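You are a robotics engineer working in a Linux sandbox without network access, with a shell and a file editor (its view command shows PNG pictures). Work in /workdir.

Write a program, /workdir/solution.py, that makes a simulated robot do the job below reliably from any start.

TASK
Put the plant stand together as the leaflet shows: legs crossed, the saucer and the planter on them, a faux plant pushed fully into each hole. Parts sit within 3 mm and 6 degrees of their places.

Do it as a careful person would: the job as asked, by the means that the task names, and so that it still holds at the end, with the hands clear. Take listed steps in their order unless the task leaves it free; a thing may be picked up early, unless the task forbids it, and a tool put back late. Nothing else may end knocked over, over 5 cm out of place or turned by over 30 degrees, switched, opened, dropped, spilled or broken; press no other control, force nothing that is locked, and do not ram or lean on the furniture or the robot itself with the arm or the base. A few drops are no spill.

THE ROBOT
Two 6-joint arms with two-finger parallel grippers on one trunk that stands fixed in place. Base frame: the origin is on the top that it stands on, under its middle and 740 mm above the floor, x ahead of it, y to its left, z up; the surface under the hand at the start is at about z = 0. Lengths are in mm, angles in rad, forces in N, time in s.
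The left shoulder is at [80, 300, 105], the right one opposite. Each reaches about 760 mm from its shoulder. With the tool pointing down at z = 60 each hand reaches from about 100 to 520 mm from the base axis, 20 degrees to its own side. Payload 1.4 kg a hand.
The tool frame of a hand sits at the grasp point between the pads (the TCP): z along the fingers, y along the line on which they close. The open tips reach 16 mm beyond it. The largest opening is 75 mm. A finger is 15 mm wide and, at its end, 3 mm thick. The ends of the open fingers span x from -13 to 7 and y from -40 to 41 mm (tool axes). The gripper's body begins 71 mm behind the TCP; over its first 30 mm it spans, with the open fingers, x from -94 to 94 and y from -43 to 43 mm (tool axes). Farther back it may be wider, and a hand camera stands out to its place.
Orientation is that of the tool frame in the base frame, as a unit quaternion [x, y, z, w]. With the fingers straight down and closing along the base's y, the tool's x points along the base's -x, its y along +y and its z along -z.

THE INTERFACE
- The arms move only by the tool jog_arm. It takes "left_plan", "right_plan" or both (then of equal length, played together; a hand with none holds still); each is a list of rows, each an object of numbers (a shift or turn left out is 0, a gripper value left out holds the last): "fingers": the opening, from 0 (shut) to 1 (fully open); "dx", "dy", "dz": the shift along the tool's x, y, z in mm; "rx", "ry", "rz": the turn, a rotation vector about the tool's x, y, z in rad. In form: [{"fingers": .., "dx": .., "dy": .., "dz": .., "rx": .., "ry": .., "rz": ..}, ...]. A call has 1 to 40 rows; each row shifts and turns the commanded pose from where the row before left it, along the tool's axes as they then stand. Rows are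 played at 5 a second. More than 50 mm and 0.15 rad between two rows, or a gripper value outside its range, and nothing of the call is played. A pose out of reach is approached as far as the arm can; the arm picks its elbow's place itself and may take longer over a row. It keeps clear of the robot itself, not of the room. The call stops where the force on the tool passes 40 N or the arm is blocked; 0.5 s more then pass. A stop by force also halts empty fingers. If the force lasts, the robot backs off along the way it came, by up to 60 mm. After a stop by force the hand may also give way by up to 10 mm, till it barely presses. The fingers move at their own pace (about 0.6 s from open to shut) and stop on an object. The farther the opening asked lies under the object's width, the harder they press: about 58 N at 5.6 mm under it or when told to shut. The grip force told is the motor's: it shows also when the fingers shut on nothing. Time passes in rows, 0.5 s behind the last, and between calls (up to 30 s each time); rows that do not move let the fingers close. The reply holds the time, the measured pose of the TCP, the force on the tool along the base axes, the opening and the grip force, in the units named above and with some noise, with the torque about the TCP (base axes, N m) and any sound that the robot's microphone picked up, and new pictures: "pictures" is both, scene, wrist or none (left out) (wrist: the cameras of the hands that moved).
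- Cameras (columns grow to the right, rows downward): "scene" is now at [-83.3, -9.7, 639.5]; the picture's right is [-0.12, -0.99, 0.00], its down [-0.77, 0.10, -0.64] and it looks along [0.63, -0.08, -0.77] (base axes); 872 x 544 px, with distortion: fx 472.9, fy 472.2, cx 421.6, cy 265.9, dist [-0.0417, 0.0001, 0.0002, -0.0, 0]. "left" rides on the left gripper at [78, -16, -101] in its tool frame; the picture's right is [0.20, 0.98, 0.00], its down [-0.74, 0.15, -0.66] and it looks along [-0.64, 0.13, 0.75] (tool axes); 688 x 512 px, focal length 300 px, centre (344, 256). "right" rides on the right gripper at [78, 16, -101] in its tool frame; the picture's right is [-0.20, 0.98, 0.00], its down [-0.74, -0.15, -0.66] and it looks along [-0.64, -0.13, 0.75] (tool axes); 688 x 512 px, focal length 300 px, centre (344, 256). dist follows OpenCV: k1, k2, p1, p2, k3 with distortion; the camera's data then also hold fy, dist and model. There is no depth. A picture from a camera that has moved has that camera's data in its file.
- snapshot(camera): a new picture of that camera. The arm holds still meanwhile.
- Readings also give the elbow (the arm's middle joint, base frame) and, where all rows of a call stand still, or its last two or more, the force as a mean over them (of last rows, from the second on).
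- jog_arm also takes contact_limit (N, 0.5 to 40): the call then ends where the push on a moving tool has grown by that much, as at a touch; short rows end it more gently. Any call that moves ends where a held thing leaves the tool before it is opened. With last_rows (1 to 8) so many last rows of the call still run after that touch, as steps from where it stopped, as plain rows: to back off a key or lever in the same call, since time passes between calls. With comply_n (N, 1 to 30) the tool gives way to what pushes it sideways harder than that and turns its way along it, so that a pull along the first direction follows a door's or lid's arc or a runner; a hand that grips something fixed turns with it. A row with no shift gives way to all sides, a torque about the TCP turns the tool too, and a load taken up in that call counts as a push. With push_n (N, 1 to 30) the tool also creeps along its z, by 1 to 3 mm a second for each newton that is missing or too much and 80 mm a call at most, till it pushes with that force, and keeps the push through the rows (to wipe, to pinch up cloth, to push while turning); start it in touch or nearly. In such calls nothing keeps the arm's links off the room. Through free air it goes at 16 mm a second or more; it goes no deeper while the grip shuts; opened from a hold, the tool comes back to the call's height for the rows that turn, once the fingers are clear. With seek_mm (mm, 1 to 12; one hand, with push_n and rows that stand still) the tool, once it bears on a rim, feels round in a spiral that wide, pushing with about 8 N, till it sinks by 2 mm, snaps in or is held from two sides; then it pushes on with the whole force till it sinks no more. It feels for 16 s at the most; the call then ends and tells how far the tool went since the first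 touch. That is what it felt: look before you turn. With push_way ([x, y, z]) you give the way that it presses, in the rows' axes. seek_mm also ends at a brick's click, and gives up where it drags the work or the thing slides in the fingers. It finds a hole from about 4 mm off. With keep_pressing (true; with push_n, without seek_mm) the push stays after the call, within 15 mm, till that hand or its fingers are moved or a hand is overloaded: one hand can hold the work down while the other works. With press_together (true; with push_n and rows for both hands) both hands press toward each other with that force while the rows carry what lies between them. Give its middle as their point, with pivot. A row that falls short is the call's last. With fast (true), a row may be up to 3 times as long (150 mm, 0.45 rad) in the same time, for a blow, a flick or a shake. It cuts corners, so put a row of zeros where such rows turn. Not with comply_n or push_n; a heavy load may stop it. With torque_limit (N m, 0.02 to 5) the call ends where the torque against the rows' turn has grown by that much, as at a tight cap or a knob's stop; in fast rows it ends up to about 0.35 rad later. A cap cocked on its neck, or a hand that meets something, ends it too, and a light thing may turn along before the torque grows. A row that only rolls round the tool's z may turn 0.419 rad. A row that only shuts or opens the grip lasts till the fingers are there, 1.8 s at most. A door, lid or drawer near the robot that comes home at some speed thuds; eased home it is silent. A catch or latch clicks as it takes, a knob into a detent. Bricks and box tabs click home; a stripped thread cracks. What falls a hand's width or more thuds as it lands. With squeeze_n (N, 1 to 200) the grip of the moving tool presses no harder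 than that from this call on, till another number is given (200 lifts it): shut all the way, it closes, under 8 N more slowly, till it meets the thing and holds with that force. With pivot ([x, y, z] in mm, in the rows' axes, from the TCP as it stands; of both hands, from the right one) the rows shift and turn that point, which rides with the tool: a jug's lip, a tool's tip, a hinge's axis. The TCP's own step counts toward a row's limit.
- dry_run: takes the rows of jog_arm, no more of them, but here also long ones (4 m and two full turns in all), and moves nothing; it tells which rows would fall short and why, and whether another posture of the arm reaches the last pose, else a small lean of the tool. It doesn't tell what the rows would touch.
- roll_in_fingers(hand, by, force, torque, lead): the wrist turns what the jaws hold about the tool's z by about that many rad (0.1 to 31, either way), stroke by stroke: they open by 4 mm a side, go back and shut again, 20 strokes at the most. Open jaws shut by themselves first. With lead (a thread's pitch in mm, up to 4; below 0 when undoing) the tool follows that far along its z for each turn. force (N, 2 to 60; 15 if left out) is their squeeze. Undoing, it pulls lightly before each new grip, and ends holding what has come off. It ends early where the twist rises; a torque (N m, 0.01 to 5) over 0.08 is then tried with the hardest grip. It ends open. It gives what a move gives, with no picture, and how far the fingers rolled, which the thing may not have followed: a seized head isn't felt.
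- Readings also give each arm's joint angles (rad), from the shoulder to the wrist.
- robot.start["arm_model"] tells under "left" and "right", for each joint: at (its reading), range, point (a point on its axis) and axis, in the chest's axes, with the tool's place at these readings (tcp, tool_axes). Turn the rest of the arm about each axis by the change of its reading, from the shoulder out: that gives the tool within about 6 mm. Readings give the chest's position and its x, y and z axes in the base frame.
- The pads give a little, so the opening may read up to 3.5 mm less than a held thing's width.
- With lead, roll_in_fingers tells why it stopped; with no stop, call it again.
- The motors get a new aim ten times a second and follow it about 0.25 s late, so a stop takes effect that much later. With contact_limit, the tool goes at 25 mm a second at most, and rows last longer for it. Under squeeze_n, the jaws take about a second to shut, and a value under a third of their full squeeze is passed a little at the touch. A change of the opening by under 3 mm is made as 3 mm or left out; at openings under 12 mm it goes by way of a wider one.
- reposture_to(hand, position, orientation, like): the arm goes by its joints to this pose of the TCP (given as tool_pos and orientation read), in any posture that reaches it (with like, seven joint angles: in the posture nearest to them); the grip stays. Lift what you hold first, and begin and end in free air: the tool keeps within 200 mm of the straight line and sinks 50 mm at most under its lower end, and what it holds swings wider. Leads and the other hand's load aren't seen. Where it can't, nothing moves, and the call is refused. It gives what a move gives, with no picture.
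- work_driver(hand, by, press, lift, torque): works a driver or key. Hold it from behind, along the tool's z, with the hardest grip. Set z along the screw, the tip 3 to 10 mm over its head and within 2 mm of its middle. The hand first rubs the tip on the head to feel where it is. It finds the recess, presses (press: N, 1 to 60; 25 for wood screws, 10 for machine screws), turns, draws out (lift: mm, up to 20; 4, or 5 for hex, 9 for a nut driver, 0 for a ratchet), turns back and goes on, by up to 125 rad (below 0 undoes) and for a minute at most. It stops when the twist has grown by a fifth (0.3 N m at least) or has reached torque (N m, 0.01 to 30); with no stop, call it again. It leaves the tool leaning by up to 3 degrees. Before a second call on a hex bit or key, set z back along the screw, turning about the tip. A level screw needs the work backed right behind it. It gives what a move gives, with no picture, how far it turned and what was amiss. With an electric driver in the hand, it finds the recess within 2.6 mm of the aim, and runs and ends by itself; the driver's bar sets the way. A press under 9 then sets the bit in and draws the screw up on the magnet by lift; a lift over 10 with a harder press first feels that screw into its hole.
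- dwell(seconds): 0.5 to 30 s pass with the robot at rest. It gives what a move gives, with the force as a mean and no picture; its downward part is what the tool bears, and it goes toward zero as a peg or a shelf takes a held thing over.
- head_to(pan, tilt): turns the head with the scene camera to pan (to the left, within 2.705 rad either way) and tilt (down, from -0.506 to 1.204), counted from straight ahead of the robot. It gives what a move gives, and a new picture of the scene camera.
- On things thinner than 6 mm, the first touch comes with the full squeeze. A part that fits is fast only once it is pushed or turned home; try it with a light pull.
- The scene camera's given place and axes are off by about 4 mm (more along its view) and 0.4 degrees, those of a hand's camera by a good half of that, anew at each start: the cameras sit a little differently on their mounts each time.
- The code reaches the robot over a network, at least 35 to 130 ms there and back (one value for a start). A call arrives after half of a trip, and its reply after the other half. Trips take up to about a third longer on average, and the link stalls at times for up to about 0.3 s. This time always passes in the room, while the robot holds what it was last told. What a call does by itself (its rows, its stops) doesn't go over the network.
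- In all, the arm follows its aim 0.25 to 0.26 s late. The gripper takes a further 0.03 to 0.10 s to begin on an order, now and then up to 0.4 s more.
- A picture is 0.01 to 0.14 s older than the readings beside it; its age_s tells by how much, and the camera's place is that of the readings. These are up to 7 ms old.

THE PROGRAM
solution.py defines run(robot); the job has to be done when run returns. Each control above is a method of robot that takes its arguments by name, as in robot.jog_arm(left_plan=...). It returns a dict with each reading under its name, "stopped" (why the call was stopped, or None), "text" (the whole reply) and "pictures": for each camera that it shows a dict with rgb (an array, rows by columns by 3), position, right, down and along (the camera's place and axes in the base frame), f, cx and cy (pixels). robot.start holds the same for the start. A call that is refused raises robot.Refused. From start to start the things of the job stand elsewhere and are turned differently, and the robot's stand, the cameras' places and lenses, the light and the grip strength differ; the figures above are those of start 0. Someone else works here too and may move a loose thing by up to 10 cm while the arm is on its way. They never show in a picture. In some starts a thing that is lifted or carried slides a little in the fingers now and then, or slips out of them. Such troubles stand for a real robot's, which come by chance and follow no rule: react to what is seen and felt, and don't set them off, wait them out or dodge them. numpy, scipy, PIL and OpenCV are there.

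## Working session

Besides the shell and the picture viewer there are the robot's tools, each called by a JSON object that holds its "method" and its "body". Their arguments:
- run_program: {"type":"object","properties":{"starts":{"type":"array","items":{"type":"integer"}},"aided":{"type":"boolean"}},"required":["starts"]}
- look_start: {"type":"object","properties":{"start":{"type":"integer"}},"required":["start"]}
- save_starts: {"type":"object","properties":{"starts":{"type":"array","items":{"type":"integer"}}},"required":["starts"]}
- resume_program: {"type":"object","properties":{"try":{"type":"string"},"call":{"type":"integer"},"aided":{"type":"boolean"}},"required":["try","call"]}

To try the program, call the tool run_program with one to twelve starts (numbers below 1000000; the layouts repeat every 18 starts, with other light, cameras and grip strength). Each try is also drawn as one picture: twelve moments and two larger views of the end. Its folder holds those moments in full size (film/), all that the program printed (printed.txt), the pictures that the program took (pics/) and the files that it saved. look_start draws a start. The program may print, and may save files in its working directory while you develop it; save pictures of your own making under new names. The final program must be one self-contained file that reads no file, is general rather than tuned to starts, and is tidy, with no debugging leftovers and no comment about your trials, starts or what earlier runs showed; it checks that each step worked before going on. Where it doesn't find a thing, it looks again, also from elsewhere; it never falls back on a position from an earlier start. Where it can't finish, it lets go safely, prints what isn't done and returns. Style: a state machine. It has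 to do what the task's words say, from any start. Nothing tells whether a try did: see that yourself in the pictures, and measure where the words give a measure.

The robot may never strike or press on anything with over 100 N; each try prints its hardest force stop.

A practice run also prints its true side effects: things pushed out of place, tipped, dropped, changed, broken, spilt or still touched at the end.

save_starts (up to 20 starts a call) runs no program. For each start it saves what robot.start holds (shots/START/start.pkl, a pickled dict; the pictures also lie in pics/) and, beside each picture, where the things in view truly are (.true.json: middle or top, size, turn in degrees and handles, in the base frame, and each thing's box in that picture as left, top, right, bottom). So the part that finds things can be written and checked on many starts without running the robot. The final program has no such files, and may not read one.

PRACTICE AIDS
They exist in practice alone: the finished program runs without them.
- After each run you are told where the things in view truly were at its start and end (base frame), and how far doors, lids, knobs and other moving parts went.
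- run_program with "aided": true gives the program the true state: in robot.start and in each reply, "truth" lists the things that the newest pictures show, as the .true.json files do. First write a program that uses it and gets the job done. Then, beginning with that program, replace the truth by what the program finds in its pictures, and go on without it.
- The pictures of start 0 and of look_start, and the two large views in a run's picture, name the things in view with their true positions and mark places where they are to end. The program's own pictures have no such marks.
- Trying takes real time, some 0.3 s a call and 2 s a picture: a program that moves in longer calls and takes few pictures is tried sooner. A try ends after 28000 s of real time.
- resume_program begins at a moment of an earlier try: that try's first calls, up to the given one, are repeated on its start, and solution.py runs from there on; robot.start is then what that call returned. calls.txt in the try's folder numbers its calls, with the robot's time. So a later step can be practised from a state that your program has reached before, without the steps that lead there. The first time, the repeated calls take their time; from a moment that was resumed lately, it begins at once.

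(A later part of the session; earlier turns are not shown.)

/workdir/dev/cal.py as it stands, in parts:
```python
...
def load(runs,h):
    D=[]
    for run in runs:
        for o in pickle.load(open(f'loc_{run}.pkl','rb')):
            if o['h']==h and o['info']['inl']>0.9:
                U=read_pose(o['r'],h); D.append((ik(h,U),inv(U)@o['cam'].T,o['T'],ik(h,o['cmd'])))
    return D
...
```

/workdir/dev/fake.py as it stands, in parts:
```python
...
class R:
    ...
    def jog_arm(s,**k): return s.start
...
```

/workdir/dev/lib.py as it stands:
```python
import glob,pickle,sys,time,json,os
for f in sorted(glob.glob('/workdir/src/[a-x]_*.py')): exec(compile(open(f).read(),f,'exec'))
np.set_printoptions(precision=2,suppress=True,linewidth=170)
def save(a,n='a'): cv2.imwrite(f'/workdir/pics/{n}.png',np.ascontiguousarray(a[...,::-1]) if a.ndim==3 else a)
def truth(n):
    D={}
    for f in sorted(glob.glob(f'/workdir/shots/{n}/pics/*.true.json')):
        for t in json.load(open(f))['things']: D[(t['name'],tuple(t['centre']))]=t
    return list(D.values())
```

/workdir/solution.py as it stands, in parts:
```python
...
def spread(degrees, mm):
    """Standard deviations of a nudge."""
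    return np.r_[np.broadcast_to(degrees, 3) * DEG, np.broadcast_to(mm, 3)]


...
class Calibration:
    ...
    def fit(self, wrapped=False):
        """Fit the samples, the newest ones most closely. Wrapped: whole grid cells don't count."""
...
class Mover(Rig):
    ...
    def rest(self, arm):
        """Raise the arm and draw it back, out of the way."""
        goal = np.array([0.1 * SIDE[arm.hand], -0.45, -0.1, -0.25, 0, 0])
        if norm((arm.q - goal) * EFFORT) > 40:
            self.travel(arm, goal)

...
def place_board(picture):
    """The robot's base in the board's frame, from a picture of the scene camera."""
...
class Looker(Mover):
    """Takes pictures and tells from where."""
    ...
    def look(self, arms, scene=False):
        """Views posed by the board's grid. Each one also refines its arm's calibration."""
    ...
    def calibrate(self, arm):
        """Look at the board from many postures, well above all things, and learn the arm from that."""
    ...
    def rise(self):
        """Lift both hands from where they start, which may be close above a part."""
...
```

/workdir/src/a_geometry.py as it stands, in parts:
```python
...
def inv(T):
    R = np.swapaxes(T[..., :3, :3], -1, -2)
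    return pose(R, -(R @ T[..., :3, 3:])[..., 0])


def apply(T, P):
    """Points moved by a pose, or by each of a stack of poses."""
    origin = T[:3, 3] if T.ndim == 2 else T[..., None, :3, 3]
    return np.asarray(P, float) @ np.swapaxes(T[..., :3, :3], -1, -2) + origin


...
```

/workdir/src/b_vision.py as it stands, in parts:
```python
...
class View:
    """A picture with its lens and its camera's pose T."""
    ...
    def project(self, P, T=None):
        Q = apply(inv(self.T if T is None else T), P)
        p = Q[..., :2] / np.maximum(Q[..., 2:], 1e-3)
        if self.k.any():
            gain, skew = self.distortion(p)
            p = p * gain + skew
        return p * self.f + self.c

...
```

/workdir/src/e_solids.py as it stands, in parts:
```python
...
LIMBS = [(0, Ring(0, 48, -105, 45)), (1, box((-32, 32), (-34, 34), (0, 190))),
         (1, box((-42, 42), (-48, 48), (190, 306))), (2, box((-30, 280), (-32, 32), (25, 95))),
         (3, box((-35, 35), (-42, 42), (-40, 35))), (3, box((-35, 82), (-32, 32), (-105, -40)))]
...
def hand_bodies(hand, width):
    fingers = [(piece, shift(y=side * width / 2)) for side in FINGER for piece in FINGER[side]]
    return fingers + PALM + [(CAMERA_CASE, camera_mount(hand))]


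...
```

```bash
cd /workdir; cat runs/019_start11/printed.txt | cut -c1-230
```

```text
left crossing leg frame feasible 3 16 3 best 96 0.02338294430817131
right crossing leg frame feasible 24 19 11 best 95 0.016010803626375414
grasp right [ -12.1 -200.   109.5] z [ 0.87 -0.   -0.5 ] y [0. 1. 0.] goal [-72.1   0.  109.5] [ 0.87 -0.   -0.5 ]
hover [('crossing', 60.0, -200.0, 63.0, 0.0, 0), ('notched', 0.0, 0.0, 63.0, -90.0, 0)]
at grasp [ 0.01 -0.11 -0.11 -0.34  0.42 -0.22]
width 15.6 55.6 [-0.   -0.    0.01 -0.13  0.27  0.01]
lifted [('crossing', 57.0, -201.0, 105.0, 0.0, 1), ('notched', 0.0, 0.0, 63.0, -90.0, 0)]
   model [  56.37 -202.44  105.25] 15.6
above [('crossing', 1.0, -3.0, 91.0, 0.0, 1), ('notched', 0.0, 0.0, 63.0, -90.0, 0)]
settled [-1.52 -0.5   1.08  0.07  0.09  0.11]
settled [('crossing', 1.0, -2.0, 93.0, -1.0, 2), ('notched', 0.0, 0.0, 63.0, -90.0, 0)]
   model [ 0.02 -1.38 93.54] 15.6
down [-0.25 -1.5   0.07  2.8  -1.37 14.82] [-3.   2.4  5.9]
down [('crossing', 3.0, -2.0, 76.0, 0.0, 1), ('notched', 3.0, 0.0, 63.0, -90.0, 2)]
released [('crossing', 0.0, 1.0, 63.0, 1.0, 0), ('notched', 0.0, 1.0, 63.0, -90.0, 1)]
left saucer feasible 16 7 7 best 4 0.6105594973727597
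right saucer feasible 16 7 7 best 13 0.6677105009149145
grasp left [-175.29  192.21   21.69] z [-0.08 -0.33 -0.94] y [ 0.97 -0.24  0.  ] goal [-44.95 -37.5   86.69] [ 0.24 -0.24 -0.94]
hover [('gilt', -120.0, 173.0, 8.0, 81.0, 0), ('notched', 0.0, 1.0, 63.0, -90.0, 1)]
at grasp [-0.06  0.01 -0.32  0.01 -0.45  0.78]
width 6.1 55.1 [-0.22 -0.33 -0.13  0.65 -1.05  0.68]
lifted [('gilt', -123.0, 175.0, 57.0, 82.0, 1), ('notched', 0.0, 1.0, 63.0, -90.0, 0)]
   model [-121.48  174.4    57.12] 6.1
above [('gilt', -3.0, 2.0, 141.0, 141.0, 1), ('notched', 0.0, 1.0, 63.0, -90.0, 0)]
settled [-0.6   0.04  1.3   0.44 -0.18  0.01]
settled [('gilt', -1.0, 0.0, 137.0, 140.0, 1), ('notched', 0.0, 1.0, 63.0, -90.0, 0)]
   model [ -0.29   0.25 138.76] 6.1
down [ 0.05 -0.53 -0.83  2.04 -0.56  1.82] [ 1.8 -1.4  4. ]
down [('gilt', 0.0, -1.0, 74.0, 140.0, 0), ('notched', 1.0, 0.0, 63.0, -89.0, 0)]
released [('gilt', 0.0, -1.0, 74.0, 140.0, 0), ('notched', 0.0, 0.0, 63.0, -89.0, 0)]
left planter feasible 135 57 57 best 109 0.40324044824165506
right planter feasible 4 58 4 best 63 0.5373564726842903
grasp left [ 99.68 264.49  87.59] z [ 0.43 -0.25 -0.87] y [0.5  0.87 0.  ] goal [ 19.68  49.49 155.59] [ 0.43 -0.25 -0.87]
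hover [('white', 80.0, 215.0, 41.0, -90.0, 0), ('notched', 0.0, 0.0, 63.0, -89.0, 0)]
at grasp [-1.45  0.25 -0.61 -0.26  0.42 -0.47]
width 3.8 55.1 [0.   0.   0.   0.1  0.   0.09]
lifted [('white', 77.0, 217.0, 90.0, -93.0, 1), ('notched', 1.0, 0.0, 63.0, -89.0, 0)]
   model [ 79.   215.53  89.59] 3.8
above [('white', -7.0, 6.0, 126.0, -94.0, 1), ('notched', 0.0, 0.0, 63.0, -89.0, 0)]
settled [-0.51 -0.83 -0.18  1.44 -0.23 -0.37]
settled [('white', -2.0, 1.0, 129.0, -93.0, 1), ('notched', 0.0, 0.0, 63.0, -89.0, 0)]
   model [ -0.54  -0.02 128.46] 3.8
down [-0.25 -0.01  0.25 -0.92  0.76  2.33] [0.2 0.2 0.3]
down [('white', -3.0, 2.0, 111.0, -93.0, 1), ('notched', 0.0, 0.0, 63.0, -89.0, 0)]
released [('white', -2.0, 2.0, 111.0, -93.0, 0), ('notched', 0.0, 0.0, 63.0, -89.0, 0)]
left succulent feasible 8 6 4 best 19 1.1348421354200913
right succulent feasible 9 4 0 best 0 inf
grasp left [-244.9  -175.64   36.76] z [-0.02 -0.34 -0.94] y [ 1.   -0.07  0.  ] goal [-14.8   24.7  158.26] [ 0.26 -0.22 -0.94]
hover [('faux', -245.0, -177.0, 23.0, 106.0, 0), ('notched', 0.0, 0.0, 63.0, -89.0, 0)]
at grasp [ 0.04  0.72 -0.16 -0.34 -0.32 -0.03]
width 42.2 16.1 [ 0.1   0.08 -0.01  0.42 -0.07  0.25]
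lifted [('faux', -243.0, -179.0, 81.0, 106.0, 2), ('faux', -125.0, -384.0, 23.0, 49.0, 0), ('notched', 0.0, 0.0, 63.0, -89.0, 0)]
   model [-244.   -179.72   79.91] 42.2
above [('faux', -16.0, 25.0, 177.0, 159.0, 2), ('faux', -125.0, -384.0, 23.0, 49.0, 0), ('notched', 0.0, 0.0, 63.0, -89.0, 0)]
settled [-0.56 -0.23  0.61  0.11 -0.24  0.55]
settled [('faux', -13.0, 24.0, 173.0, 155.0, 1), ('faux', -125.0, -384.0, 23.0, 49.0, 0), ('notched', 0.0, 0.0, 63.0, -89.0, 0)]
   model [-13.57  23.76 171.59] 41.8
down [ 0.38  0.09 -0.52 -0.32  1.43 -0.82] [ 4.1 -3.4  2.9]
down [('faux', -14.0, 25.0, 145.0, 155.0, 1), ('faux', -125.0, -384.0, 23.0, 49.0, 0), ('notched', 0.0, 0.0, 63.0, -89.0, 0)]
push 4 [-0.22  1.22 -0.56] 0.3186495611876742 [-0.98, 0.72, 0.93] 41.8
push 8 [-0.31  0.9  -0.27] 0.3529356632087819 [-3.14, 2.35, 2.27] 41.8
push 12 [-0.65 -0.01  0.02] 0.2777014252556266 [-0.24, 0.78, 8.71] 41.8
push 16 [-0.57 -0.04  0.4 ] 0.50186859370186 [-2.34, 2.98, 10.05] 41.8
push 20 [-0.74  0.61  0.51] 0.4250611207375448 [-0.77, 1.6, 15.17] 41.8
push 24 [-1.78  0.83  0.41] 0.6495408120708176 [-0.54, 1.0, 19.2] 41.8
pushed [('faux', -14.0, 25.0, 145.0, 154.0, 0), ('faux', -125.0, -384.0, 23.0, 49.0, 0), ('notched', 0.0, 0.0, 63.0, -89.0, 0)]
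released [('faux', -14.0, 27.0, 145.0, 154.0, 0), ('faux', -125.0, -384.0, 23.0, 49.0, 0), ('notched', 0.0, 0.0, 63.0, -89.0, 0)]
left succulent feasible 0 1 0 best 0 inf
right succulent feasible 11 6 4 best 19 1.1027718469704475
grasp right [-125.66 -382.8    36.76] z [ 0.17 -0.3  -0.94] y [0.87 0.48 0.  ] goal [-14.63 -24.86 158.26] [ 0.22  0.26 -0.94]
hover [('faux', -14.0, 27.0, 145.0, 154.0, 0), ('faux', -125.0, -384.0, 23.0, 49.0, 0), ('notched', 0.0, 0.0, 63.0, -89.0, 0)]
at grasp [ 0.31  0.33 -0.05 -0.77 -0.37  0.23]
width 41.8 16.5 [-0.11  0.06  0.01  0.14  0.08  0.21]
lifted [('faux', -14.0, 27.0, 145.0, 154.0, 0), ('faux', -121.0, -384.0, 73.0, 48.0, 0), ('notched', 0.0, 0.0, 63.0, -89.0, 0)]
   model [-122.42 -385.13   72.85] 41.8
above [('faux', -14.0, 27.0, 145.0, 154.0, 0), ('faux', -15.0, -24.0, 167.0, 152.0, 0), ('notched', 0.0, 0.0, 63.0, -89.0, 0)]
settled [ 0.37 -0.53  0.24 -0.46 -0.13  0.04]
settled [('faux', -14.0, 27.0, 145.0, 154.0, 0), ('faux', -15.0, -24.0, 169.0, 152.0, 1), ('notched', 0.0, 0.0, 63.0, -89.0, 0)]
   model [-13.2  -23.37 172.1 ] 41.4
down [ 0.87 -0.43  0.08 -0.46  1.7   4.1 ] [1.1 0.2 1.4]
down [('faux', -13.0, 26.0, 145.0, 155.0, 0), ('faux', -16.0, -23.0, 145.0, 152.0, 2), ('notched', 0.0, 0.0, 63.0, -89.0, 0)]
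push 4 [-0.34  1.3   3.77] 0.8309842130210167 [0.89, 1.38, 3.16] 41.4
push 8 [-0.23  1.6   3.72] 0.9391058227474798 [1.35, 1.82, 7.12] 41.4
push 12 [-1.27  1.8   3.36] 0.7650214460984914 [-0.23, -0.31, 9.08] 41.4
push 16 [-1.76  1.47  3.02] 0.6425876927138319 [-3.76, -2.93, 9.94] 41.4
push 20 [-2.2   0.84  2.7 ] 0.5738449928595128 [-1.12, -0.84, 15.54] 41.4
push 24 [-2.86  0.39  1.99] 0.5444560007409468 [-0.48, 0.08, 19.53] 41.4
pushed [('faux', -14.0, 26.0, 145.0, 155.0, 0), ('faux', -16.0, -24.0, 145.0, 152.0, 0), ('notched', 0.0, 0.0, 63.0, -89.0, 0)]
released [('faux', -14.0, 26.0, 145.0, 155.0, 0), ('faux', -16.0, -24.0, 145.0, 152.0, 0), ('notched', 0.0, 0.0, 63.0, -89.0, 0)]
left cactus feasible 0 20 0 best 0 inf
right cactus feasible 6 22 6 best 22 1.4674877070122654
grasp right [110.31 -31.86  21.13] z [-0.25  0.59 -0.77] y [ 0.92  0.39 -0.  ] goal [ 21.37   0.   180.64] [ 0.77  0.   -0.64]
hover [('faux', 111.0, -14.0, 15.0, 23.0, 90), ('notched', 0.0, 0.0, 63.0, -89.0, 0)]
at grasp [-0.67 -0.01  0.11  0.37  0.11 -0.41]
width 28.1 16.2 [-0.    0.    0.01 -0.03  0.25  0.2 ]
lifted [('faux', 107.0, -17.0, 62.0, 23.0, 90), ('notched', 0.0, 0.0, 63.0, -89.0, 0)]
   model [106.78 -15.89  62.31] 28.1
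above [('faux', 29.0, -2.0, 194.0, 93.0, 1), ('notched', 0.0, 0.0, 63.0, -89.0, 0)]
settled [-0.62 -0.38 -0.12 -0.2   0.37 -0.5 ]
settled [('faux', 28.0, -1.0, 193.0, 93.0, 1), ('notched', 0.0, 0.0, 63.0, -89.0, 0)]
   model [ 27.99  -0.73 192.73] 28.1
down [ 0.37  0.13 -0.02  0.35 -0.25  0.15] [1.7 3.5 4.2]
down [('faux', 29.0, -1.0, 165.0, 93.0, 1), ('notched', 1.0, 0.0, 63.0, -89.0, 0)]
push 4 [ 1.5  -1.17 -0.01] 0.4621014942029928 [0.48, 0.55, 4.24] 28.1
push 8 [ 0.95 -0.66 -0.32] 0.5649304564550455 [0.23, 0.89, 7.81] 28.1
Traceback (most recent call last):
  File "solution.py", line 1167, in run
    t.goal=shift(*HOLES[h][:2],115.5); w.move(t,50,22,24)
                                       ~~~~~~^^^^^^^^^^^^
  File "solution.py", line 1143, in move
    if push: self.push(arm,thing,push)
             ~~~~~~~~~^^^^^^^^^^^^^^^^
  File "solution.py", line 1150, in push
    self.play({arm:rows_through([arm.sent,sent],10)},2)
    ~~~~~~~~~^^^^^^^^^^^^^^^^^^^^^^^^^^^^^^^^^^^^^^^^^^
  File "solution.py", line 598, in play
    raise Trouble(f'the arm was stopped: {self.reply["stopped"] or "out of reach"}')
<run_path>.Trouble: the arm was stopped: out of reach
```

View /workdir/runs/019_start11/film.png

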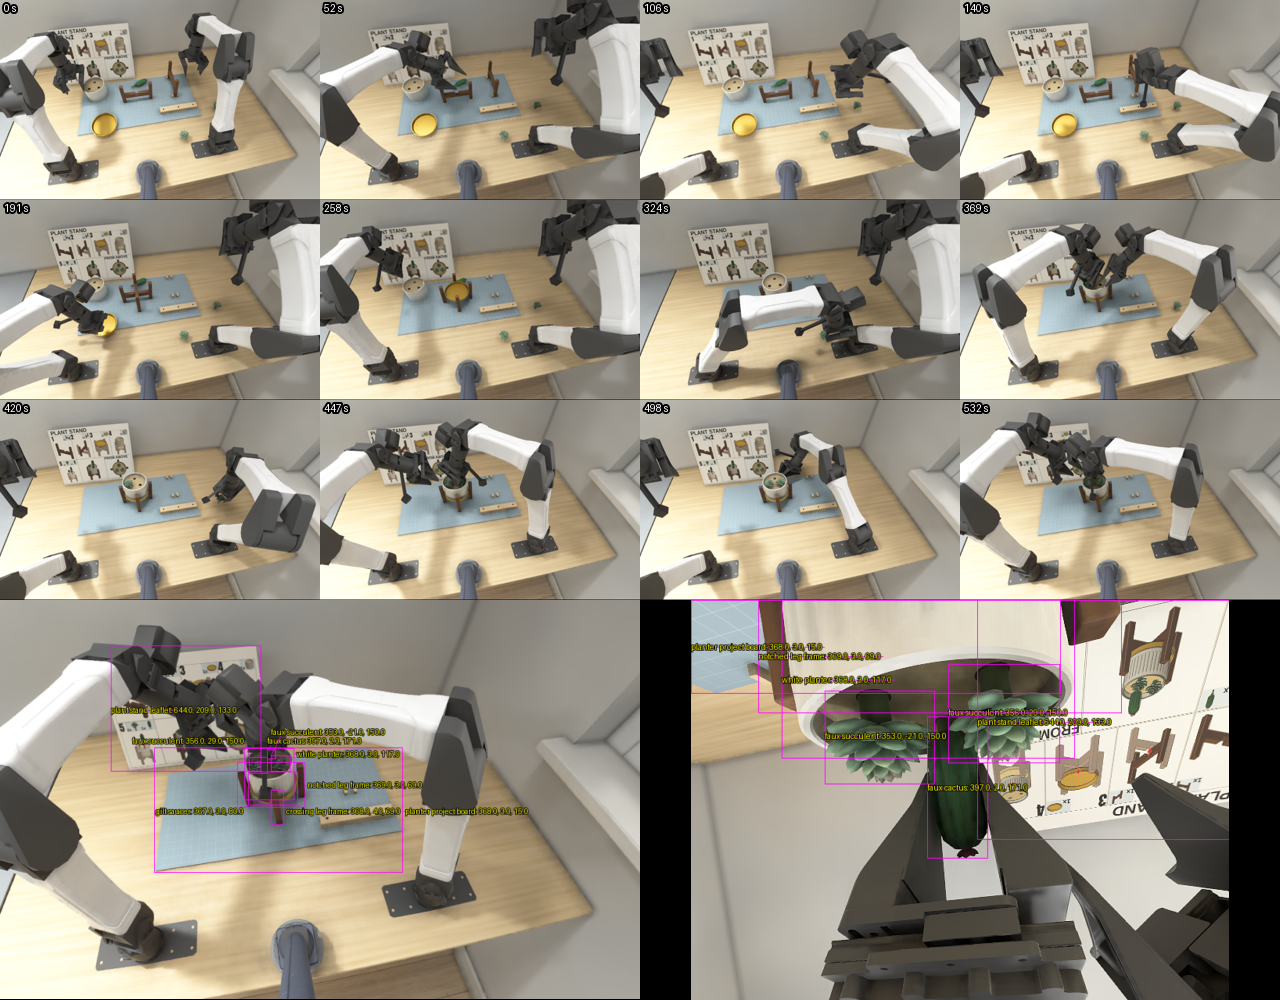

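```bash
cd /workdir; head -42 runs/019_start1/printed.txt | cut -c1-200; tail -5 runs/019_start11/calls.txt | cut -c1-600; cd dev; cat >> lib.py <<'EOF'
SOLIDS=[s for _,s in LIMBS]+[s for s,_ in hand_bodies('left',10)]
def unpack(d):
    v=View.__new__(View); v.__dict__.update(d); v.size=np.array(v.rgb.shape[1::-1]); v.robot=[(SOLIDS[i],T) for i,T in d['robot']]; return v
def crop(v,P,r,size=300,im=None):
    u,w=v.project(np.array([P],float))[0]; k=r*v.f[0]/apply(inv(v.T),P)[2]; s=size/2/k*(1 if v.camera=='scene' else -1)
    M=np.array([[s,0,size/2-s*u],[0,s,size/2-s*w]]); return cv2.warpAffine(v.rgb if im is None else im,M,(size,size),flags=cv2.INTER_CUBIC),M
def grid(ims,cols):
    ims=list(ims)+[0*ims[0]]*(-len(ims)%cols); return np.vstack([np.hstack(ims[i:i+cols]) for i in range(0,len(ims),cols)])
EOF
rm -f ../pics/a.png; python - <<'EOF'
from lib import *
L=pickle.load(open('../runs/019_start11/log.pkl','rb'))
print([(i,l['tag']) for i,l in enumerate(L)])
ims=[]
for l in L:
    if l['tag'] in('settled','pushed') or l is L[-1]:
        for d in l['views']: ims.append(cv2.resize(d['rgb'][::-1,::-1],(400,298),interpolation=cv2.INTER_AREA))
save(grid(ims[:16],4))
EOF
```

```text
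left crossing leg frame feasible 12 30 10 best 95 0.010922057896108114
right crossing leg frame feasible 35 17 12 best 95 0.021384193297034757
grasp left [ -12.1 -200.   109.5] z [ 0.87 -0.   -0.5 ] y [0. 1. 0.] goal [-72.1   0.  109.5] [ 0.87 -0.   -0.5 ]
hover [('crossing', 60.0, -200.0, 63.0, 0.0, 0), ('notched', 0.0, 0.0, 63.0, -90.0, 0)]
at grasp [-0.19  0.1   0.1   0.06 -0.11 -0.85]
width 15.4 58.6 [-0.01 -0.07 -0.01 -0.43 -0.41  0.13]
lifted [('crossing', 58.0, -197.0, 99.0, 0.0, 2), ('notched', 0.0, 0.0, 63.0, -90.0, 0)]
   model [  57.88 -197.03   98.68] 15.4
above [('crossing', -1.0, 0.0, 90.0, -1.0, 1), ('notched', 0.0, 0.0, 63.0, -90.0, 0)]
settled [ 0.94  0.16 -0.37 -0.1   0.43 -0.61]
settled [('crossing', 0.0, 0.0, 94.0, 0.0, 1), ('notched', 0.0, 0.0, 63.0, -90.0, 0)]
   model [-0.66  0.01 93.99] 15.4
down [-0.31 -0.04  0.15 -0.46 -0.96  0.47] [-1.1  0.6  1.3]
down [('crossing', 1.0, 0.0, 63.0, 0.0, 0), ('notched', 0.0, 0.0, 63.0, -90.0, 0)]
released [('crossing', 0.0, 0.0, 63.0, 0.0, 0), ('notched', 0.0, 0.0, 63.0, -90.0, 0)]
left saucer feasible 16 10 10 best 11 0.6435733050902274
right saucer feasible 2 4 0 best 0 inf
grasp left [-179.71  239.32   21.29] z [ 0.07  0.16 -0.98] y [-0.92  0.39  0.  ] goal [26.83 51.83 86.29] [ 0.15 -0.09 -0.98]
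hover [('gilt', -125.0, 219.0, 8.0, 142.0, 0), ('notched', 0.0, 0.0, 63.0, -90.0, 0)]
at grasp [ 0.57  0.07  0.13 -0.24  0.17  0.22]
width 5.7 58.4 [-0.22 -0.57  0.29  1.56  0.41  0.08]
lifted [('gilt', -125.0, 220.0, 55.0, 142.0, 3), ('notched', 0.0, 0.0, 63.0, -90.0, 0)]
   model [-124.78  218.64   57.2 ] 5.5
above [('gilt', -1.0, 1.0, 136.0, 45.0, 3), ('notched', 0.0, 0.0, 63.0, -90.0, 0)]
settled [-0.52 -0.4  -0.79  0.05  0.02  0.41]
settled [('gilt', 0.0, 0.0, 135.0, 46.0, 3), ('notched', 0.0, 0.0, 63.0, -90.0, 0)]
   model [  0.22   0.2  138.45] 5.5
down [ 0.03 -0.06  0.66  0.77 -0.63  2.02] [ 4.2 -2.7  3.2]
down [('gilt', 1.0, -2.0, 74.0, 46.0, 0), ('notched', 0.0, -1.0, 63.0, -91.0, 0)]
released [('gilt', -1.0, -4.0, 74.0, 45.0, 0), ('notched', 0.0, -3.0, 63.0, -91.0, 0)]
left planter feasible 155 78 78 best 181 0.33698841897572507
right planter feasible 0 35 0 best 0 inf
grasp left [ 64.27 205.44  87.59] z [ 0.49 -0.09 -0.87] y [0.17 0.98 0.  ] goal [-39.77 -35.42 155.59] [ 0.38 -0.32 -0.87]
hover [('white', 81.0, 256.0, 41.0, 60.0, 0), ('notched', 0.0, -3.0, 63.0, -91.0, 0)]
at grasp [ 0.61  0.34  0.4   0.16  0.5  -0.43]
width 3.5 58.5 [-0.08  0.   -0.15  0.11 -0.17  0.1 ]
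lifted [('white', 74.0, 255.0, 85.0, 61.0, 1), ('notched', 1.0, -3.0, 63.0, -91.0, 0)]
   model [ 75.18 256.11  84.6 ] 3.5
above [('white', -8.0, 0.0, 140.0, 31.0, 5), ('notched', -1.0, -3.0, 63.0, -91.0, 1)]
settled [-0.84  0.44  0.82 -0.22  0.41 -0.93]
settled [('white', -5.0, 3.0, 130.0, 31.0, 7), ('notched', 0.0, -3.0, 63.0, -91.0, 0)]
   model [  0.1   -0.6  128.91] 3.7
270 526.8 s jog_arm
271 527.6 s jog_arm
272 529.3 s jog_arm
273 530.9 s jog_arm
274 532.1 s jog_arm
[(0, 'hover'), (1, 'lifted'), (2, 'above'), (3, 'settled'), (4, 'down'), (5, 'released'), (6, 'hover'), (7, 'lifted'), (8, 'above'), (9, 'settled'), (10, 'down'), (11, 'released'), (12, 'hover'), (13, 'lifted'), (14, 'above'), (15, 'settled'), (16, 'down'), (17, 'released'), (18, 'hover'), (19, 'lifted'), (20, 'above'), (21, 'settled'), (22, 'down'), (23, 'pushed'), (24, 'released'), (25, 'hover'), (26, 'lifted'), (27, 'above'), (28, 'settled'), (29, 'down'), (30, 'pushed'), (31, 'released'), (32, 'hover'), (33, 'lifted'), (34, 'above'), (35, 'settled'), (36, 'down')]
```

View /workdir/pics/a.png

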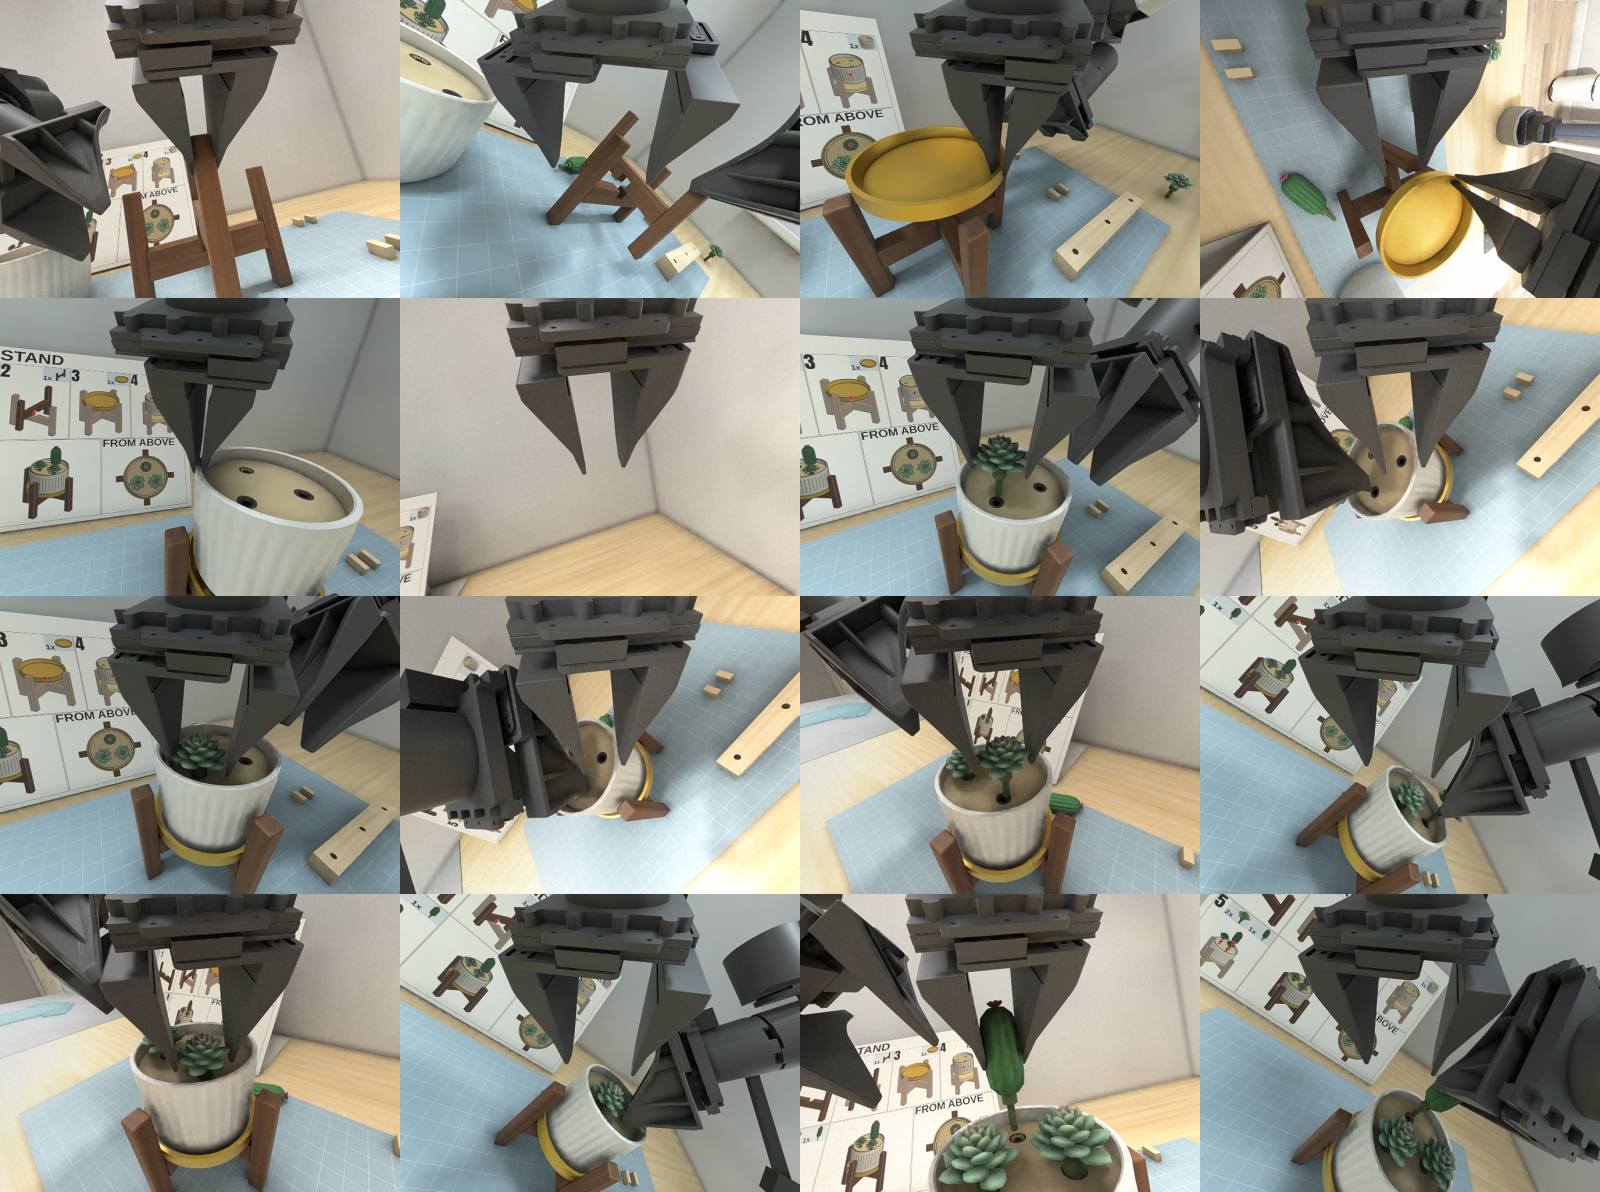

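```bash
cd /workdir; sed -n 43,50p runs/019_start1/printed.txt | cut -c1-200; cd dev; cat > s1.py <<'EOF'
import pickle,time
def pack(v): return dict(camera=v.camera,rgb=v.rgb,T=v.T,f=v.f,c=v.c,k=v.k,robot=[(SOLIDS.index(s),T) for s,T in v.robot])
SOLIDS=[s for _,s in LIMBS]+[s for s,_ in hand_bodies('left',10)]
def run(robot):
    base=place_board(robot.start['pictures']['scene'])
    w=Looker(robot,base,robot.start); w.rise(); views=[]
    for a in w.arms: w.rest(a)
    for a in w.arms:
        views+=w.calibrate(a); w.rest(a)
        print(a.hand,len(a.model.samples),'rms',(a.model.fit()/spread(1,1)).std(0).round(2),'base',(a.model.x[:6]/spread(1,1)).round(1))
    views+=w.look([],True)
    r=robot.jog_arm(left_plan=[{}],pictures='scene')
    pickle.dump(dict(truth=r['truth'],views=[pack(v) for v in views],base=base,arms=[(a.model.x,a.model.mount,a.model.samples,a.sent,a.bias,a.band) for a in w.arms]),open('survey.pkl','wb'))
EOF
cat ../src/[a-x]_*.py s1.py > ../solution.py; cat plot.py
```

```text
down [-0.88 -1.43 -0.3   3.34 -2.97  6.69] [ 2.  -0.7  5.3]
down [('white', -3.0, 1.0, 118.0, 31.0, 5), ('notched', 0.0, -3.0, 63.0, -92.0, 0)]
released [('white', -1.0, -2.0, 111.0, 32.0, 0), ('notched', 0.0, -3.0, 63.0, -92.0, 0)]
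left succulent feasible 10 6 4 best 19 1.08927075426893
right succulent feasible 11 4 1 best 22 2.1845987161393654
grasp left [-264.12 -189.95   36.76] z [-0.22 -0.26 -0.94] y [ 0.77 -0.64  0.  ] goal [-14.8   24.7  158.26] [ 0.26 -0.22 -0.94]
hover [('faux', -265.0, -191.0, 23.0, -120.0, 0), ('faux', -211.0, -299.0, 23.0, 52.0, 0), ('notched', 0.0, -3.0, 63.0, -92.0, 0)]
at grasp [-0.12  0.56  0.2   0.32 -0.19 -0.43]
import numpy as np,cv2
def plot(series,w=280,h=220,title=''):
    a=np.full((h,w,3),255,np.uint8)
    X=np.concatenate([np.asarray(s[0],float) for s in series]);Y=np.concatenate([np.asarray(s[1],float) for s in series])
    x0,x1,y0,y1=X.min(),X.max()+1e-9,Y.min(),Y.max()+1e-9
    f=lambda x,y:(int(40+(x-x0)/(x1-x0)*(w-50)),int(h-20-(y-y0)/(y1-y0)*(h-35)))
    for t in np.linspace(0,1,5):
        x=x0+t*(x1-x0);y=y0+t*(y1-y0)
        cv2.line(a,f(x,y0),f(x,y1),(220,220,220));cv2.line(a,f(x0,y),f(x1,y),(220,220,220))
        cv2.putText(a,f'{x:.3g}',(f(x,y0)[0]-14,h-5),0,.35,(0,0,0));cv2.putText(a,f'{y:.2f}' if abs(y1-y0)<10 else f'{y:.0f}',(0,f(x0,y)[1]+3),0,.35,(0,0,0))
    for s,c in zip(series,[(200,0,0),(0,0,220),(0,150,0),(0,150,150),(150,0,150),(0,0,0)]*3):
        P=[f(x,y) for x,y in zip(*s)]
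        for p,q in zip(P,P[1:]): cv2.line(a,p,q,c,1,cv2.LINE_AA)
        for p in P: cv2.circle(a,p,2,c,-1)
    cv2.putText(a,title,(45,11),0,.4,(0,0,0))
    return a
def grid(ims,cols,name='a'):
    ims=list(ims)
    while len(ims)%cols: ims.append(np.zeros_like(ims[0]))
    cv2.imwrite(f'/workdir/pics/{name}.png',np.vstack([np.hstack(ims[i:i+cols]) for i in range(0,len(ims),cols)]))
```

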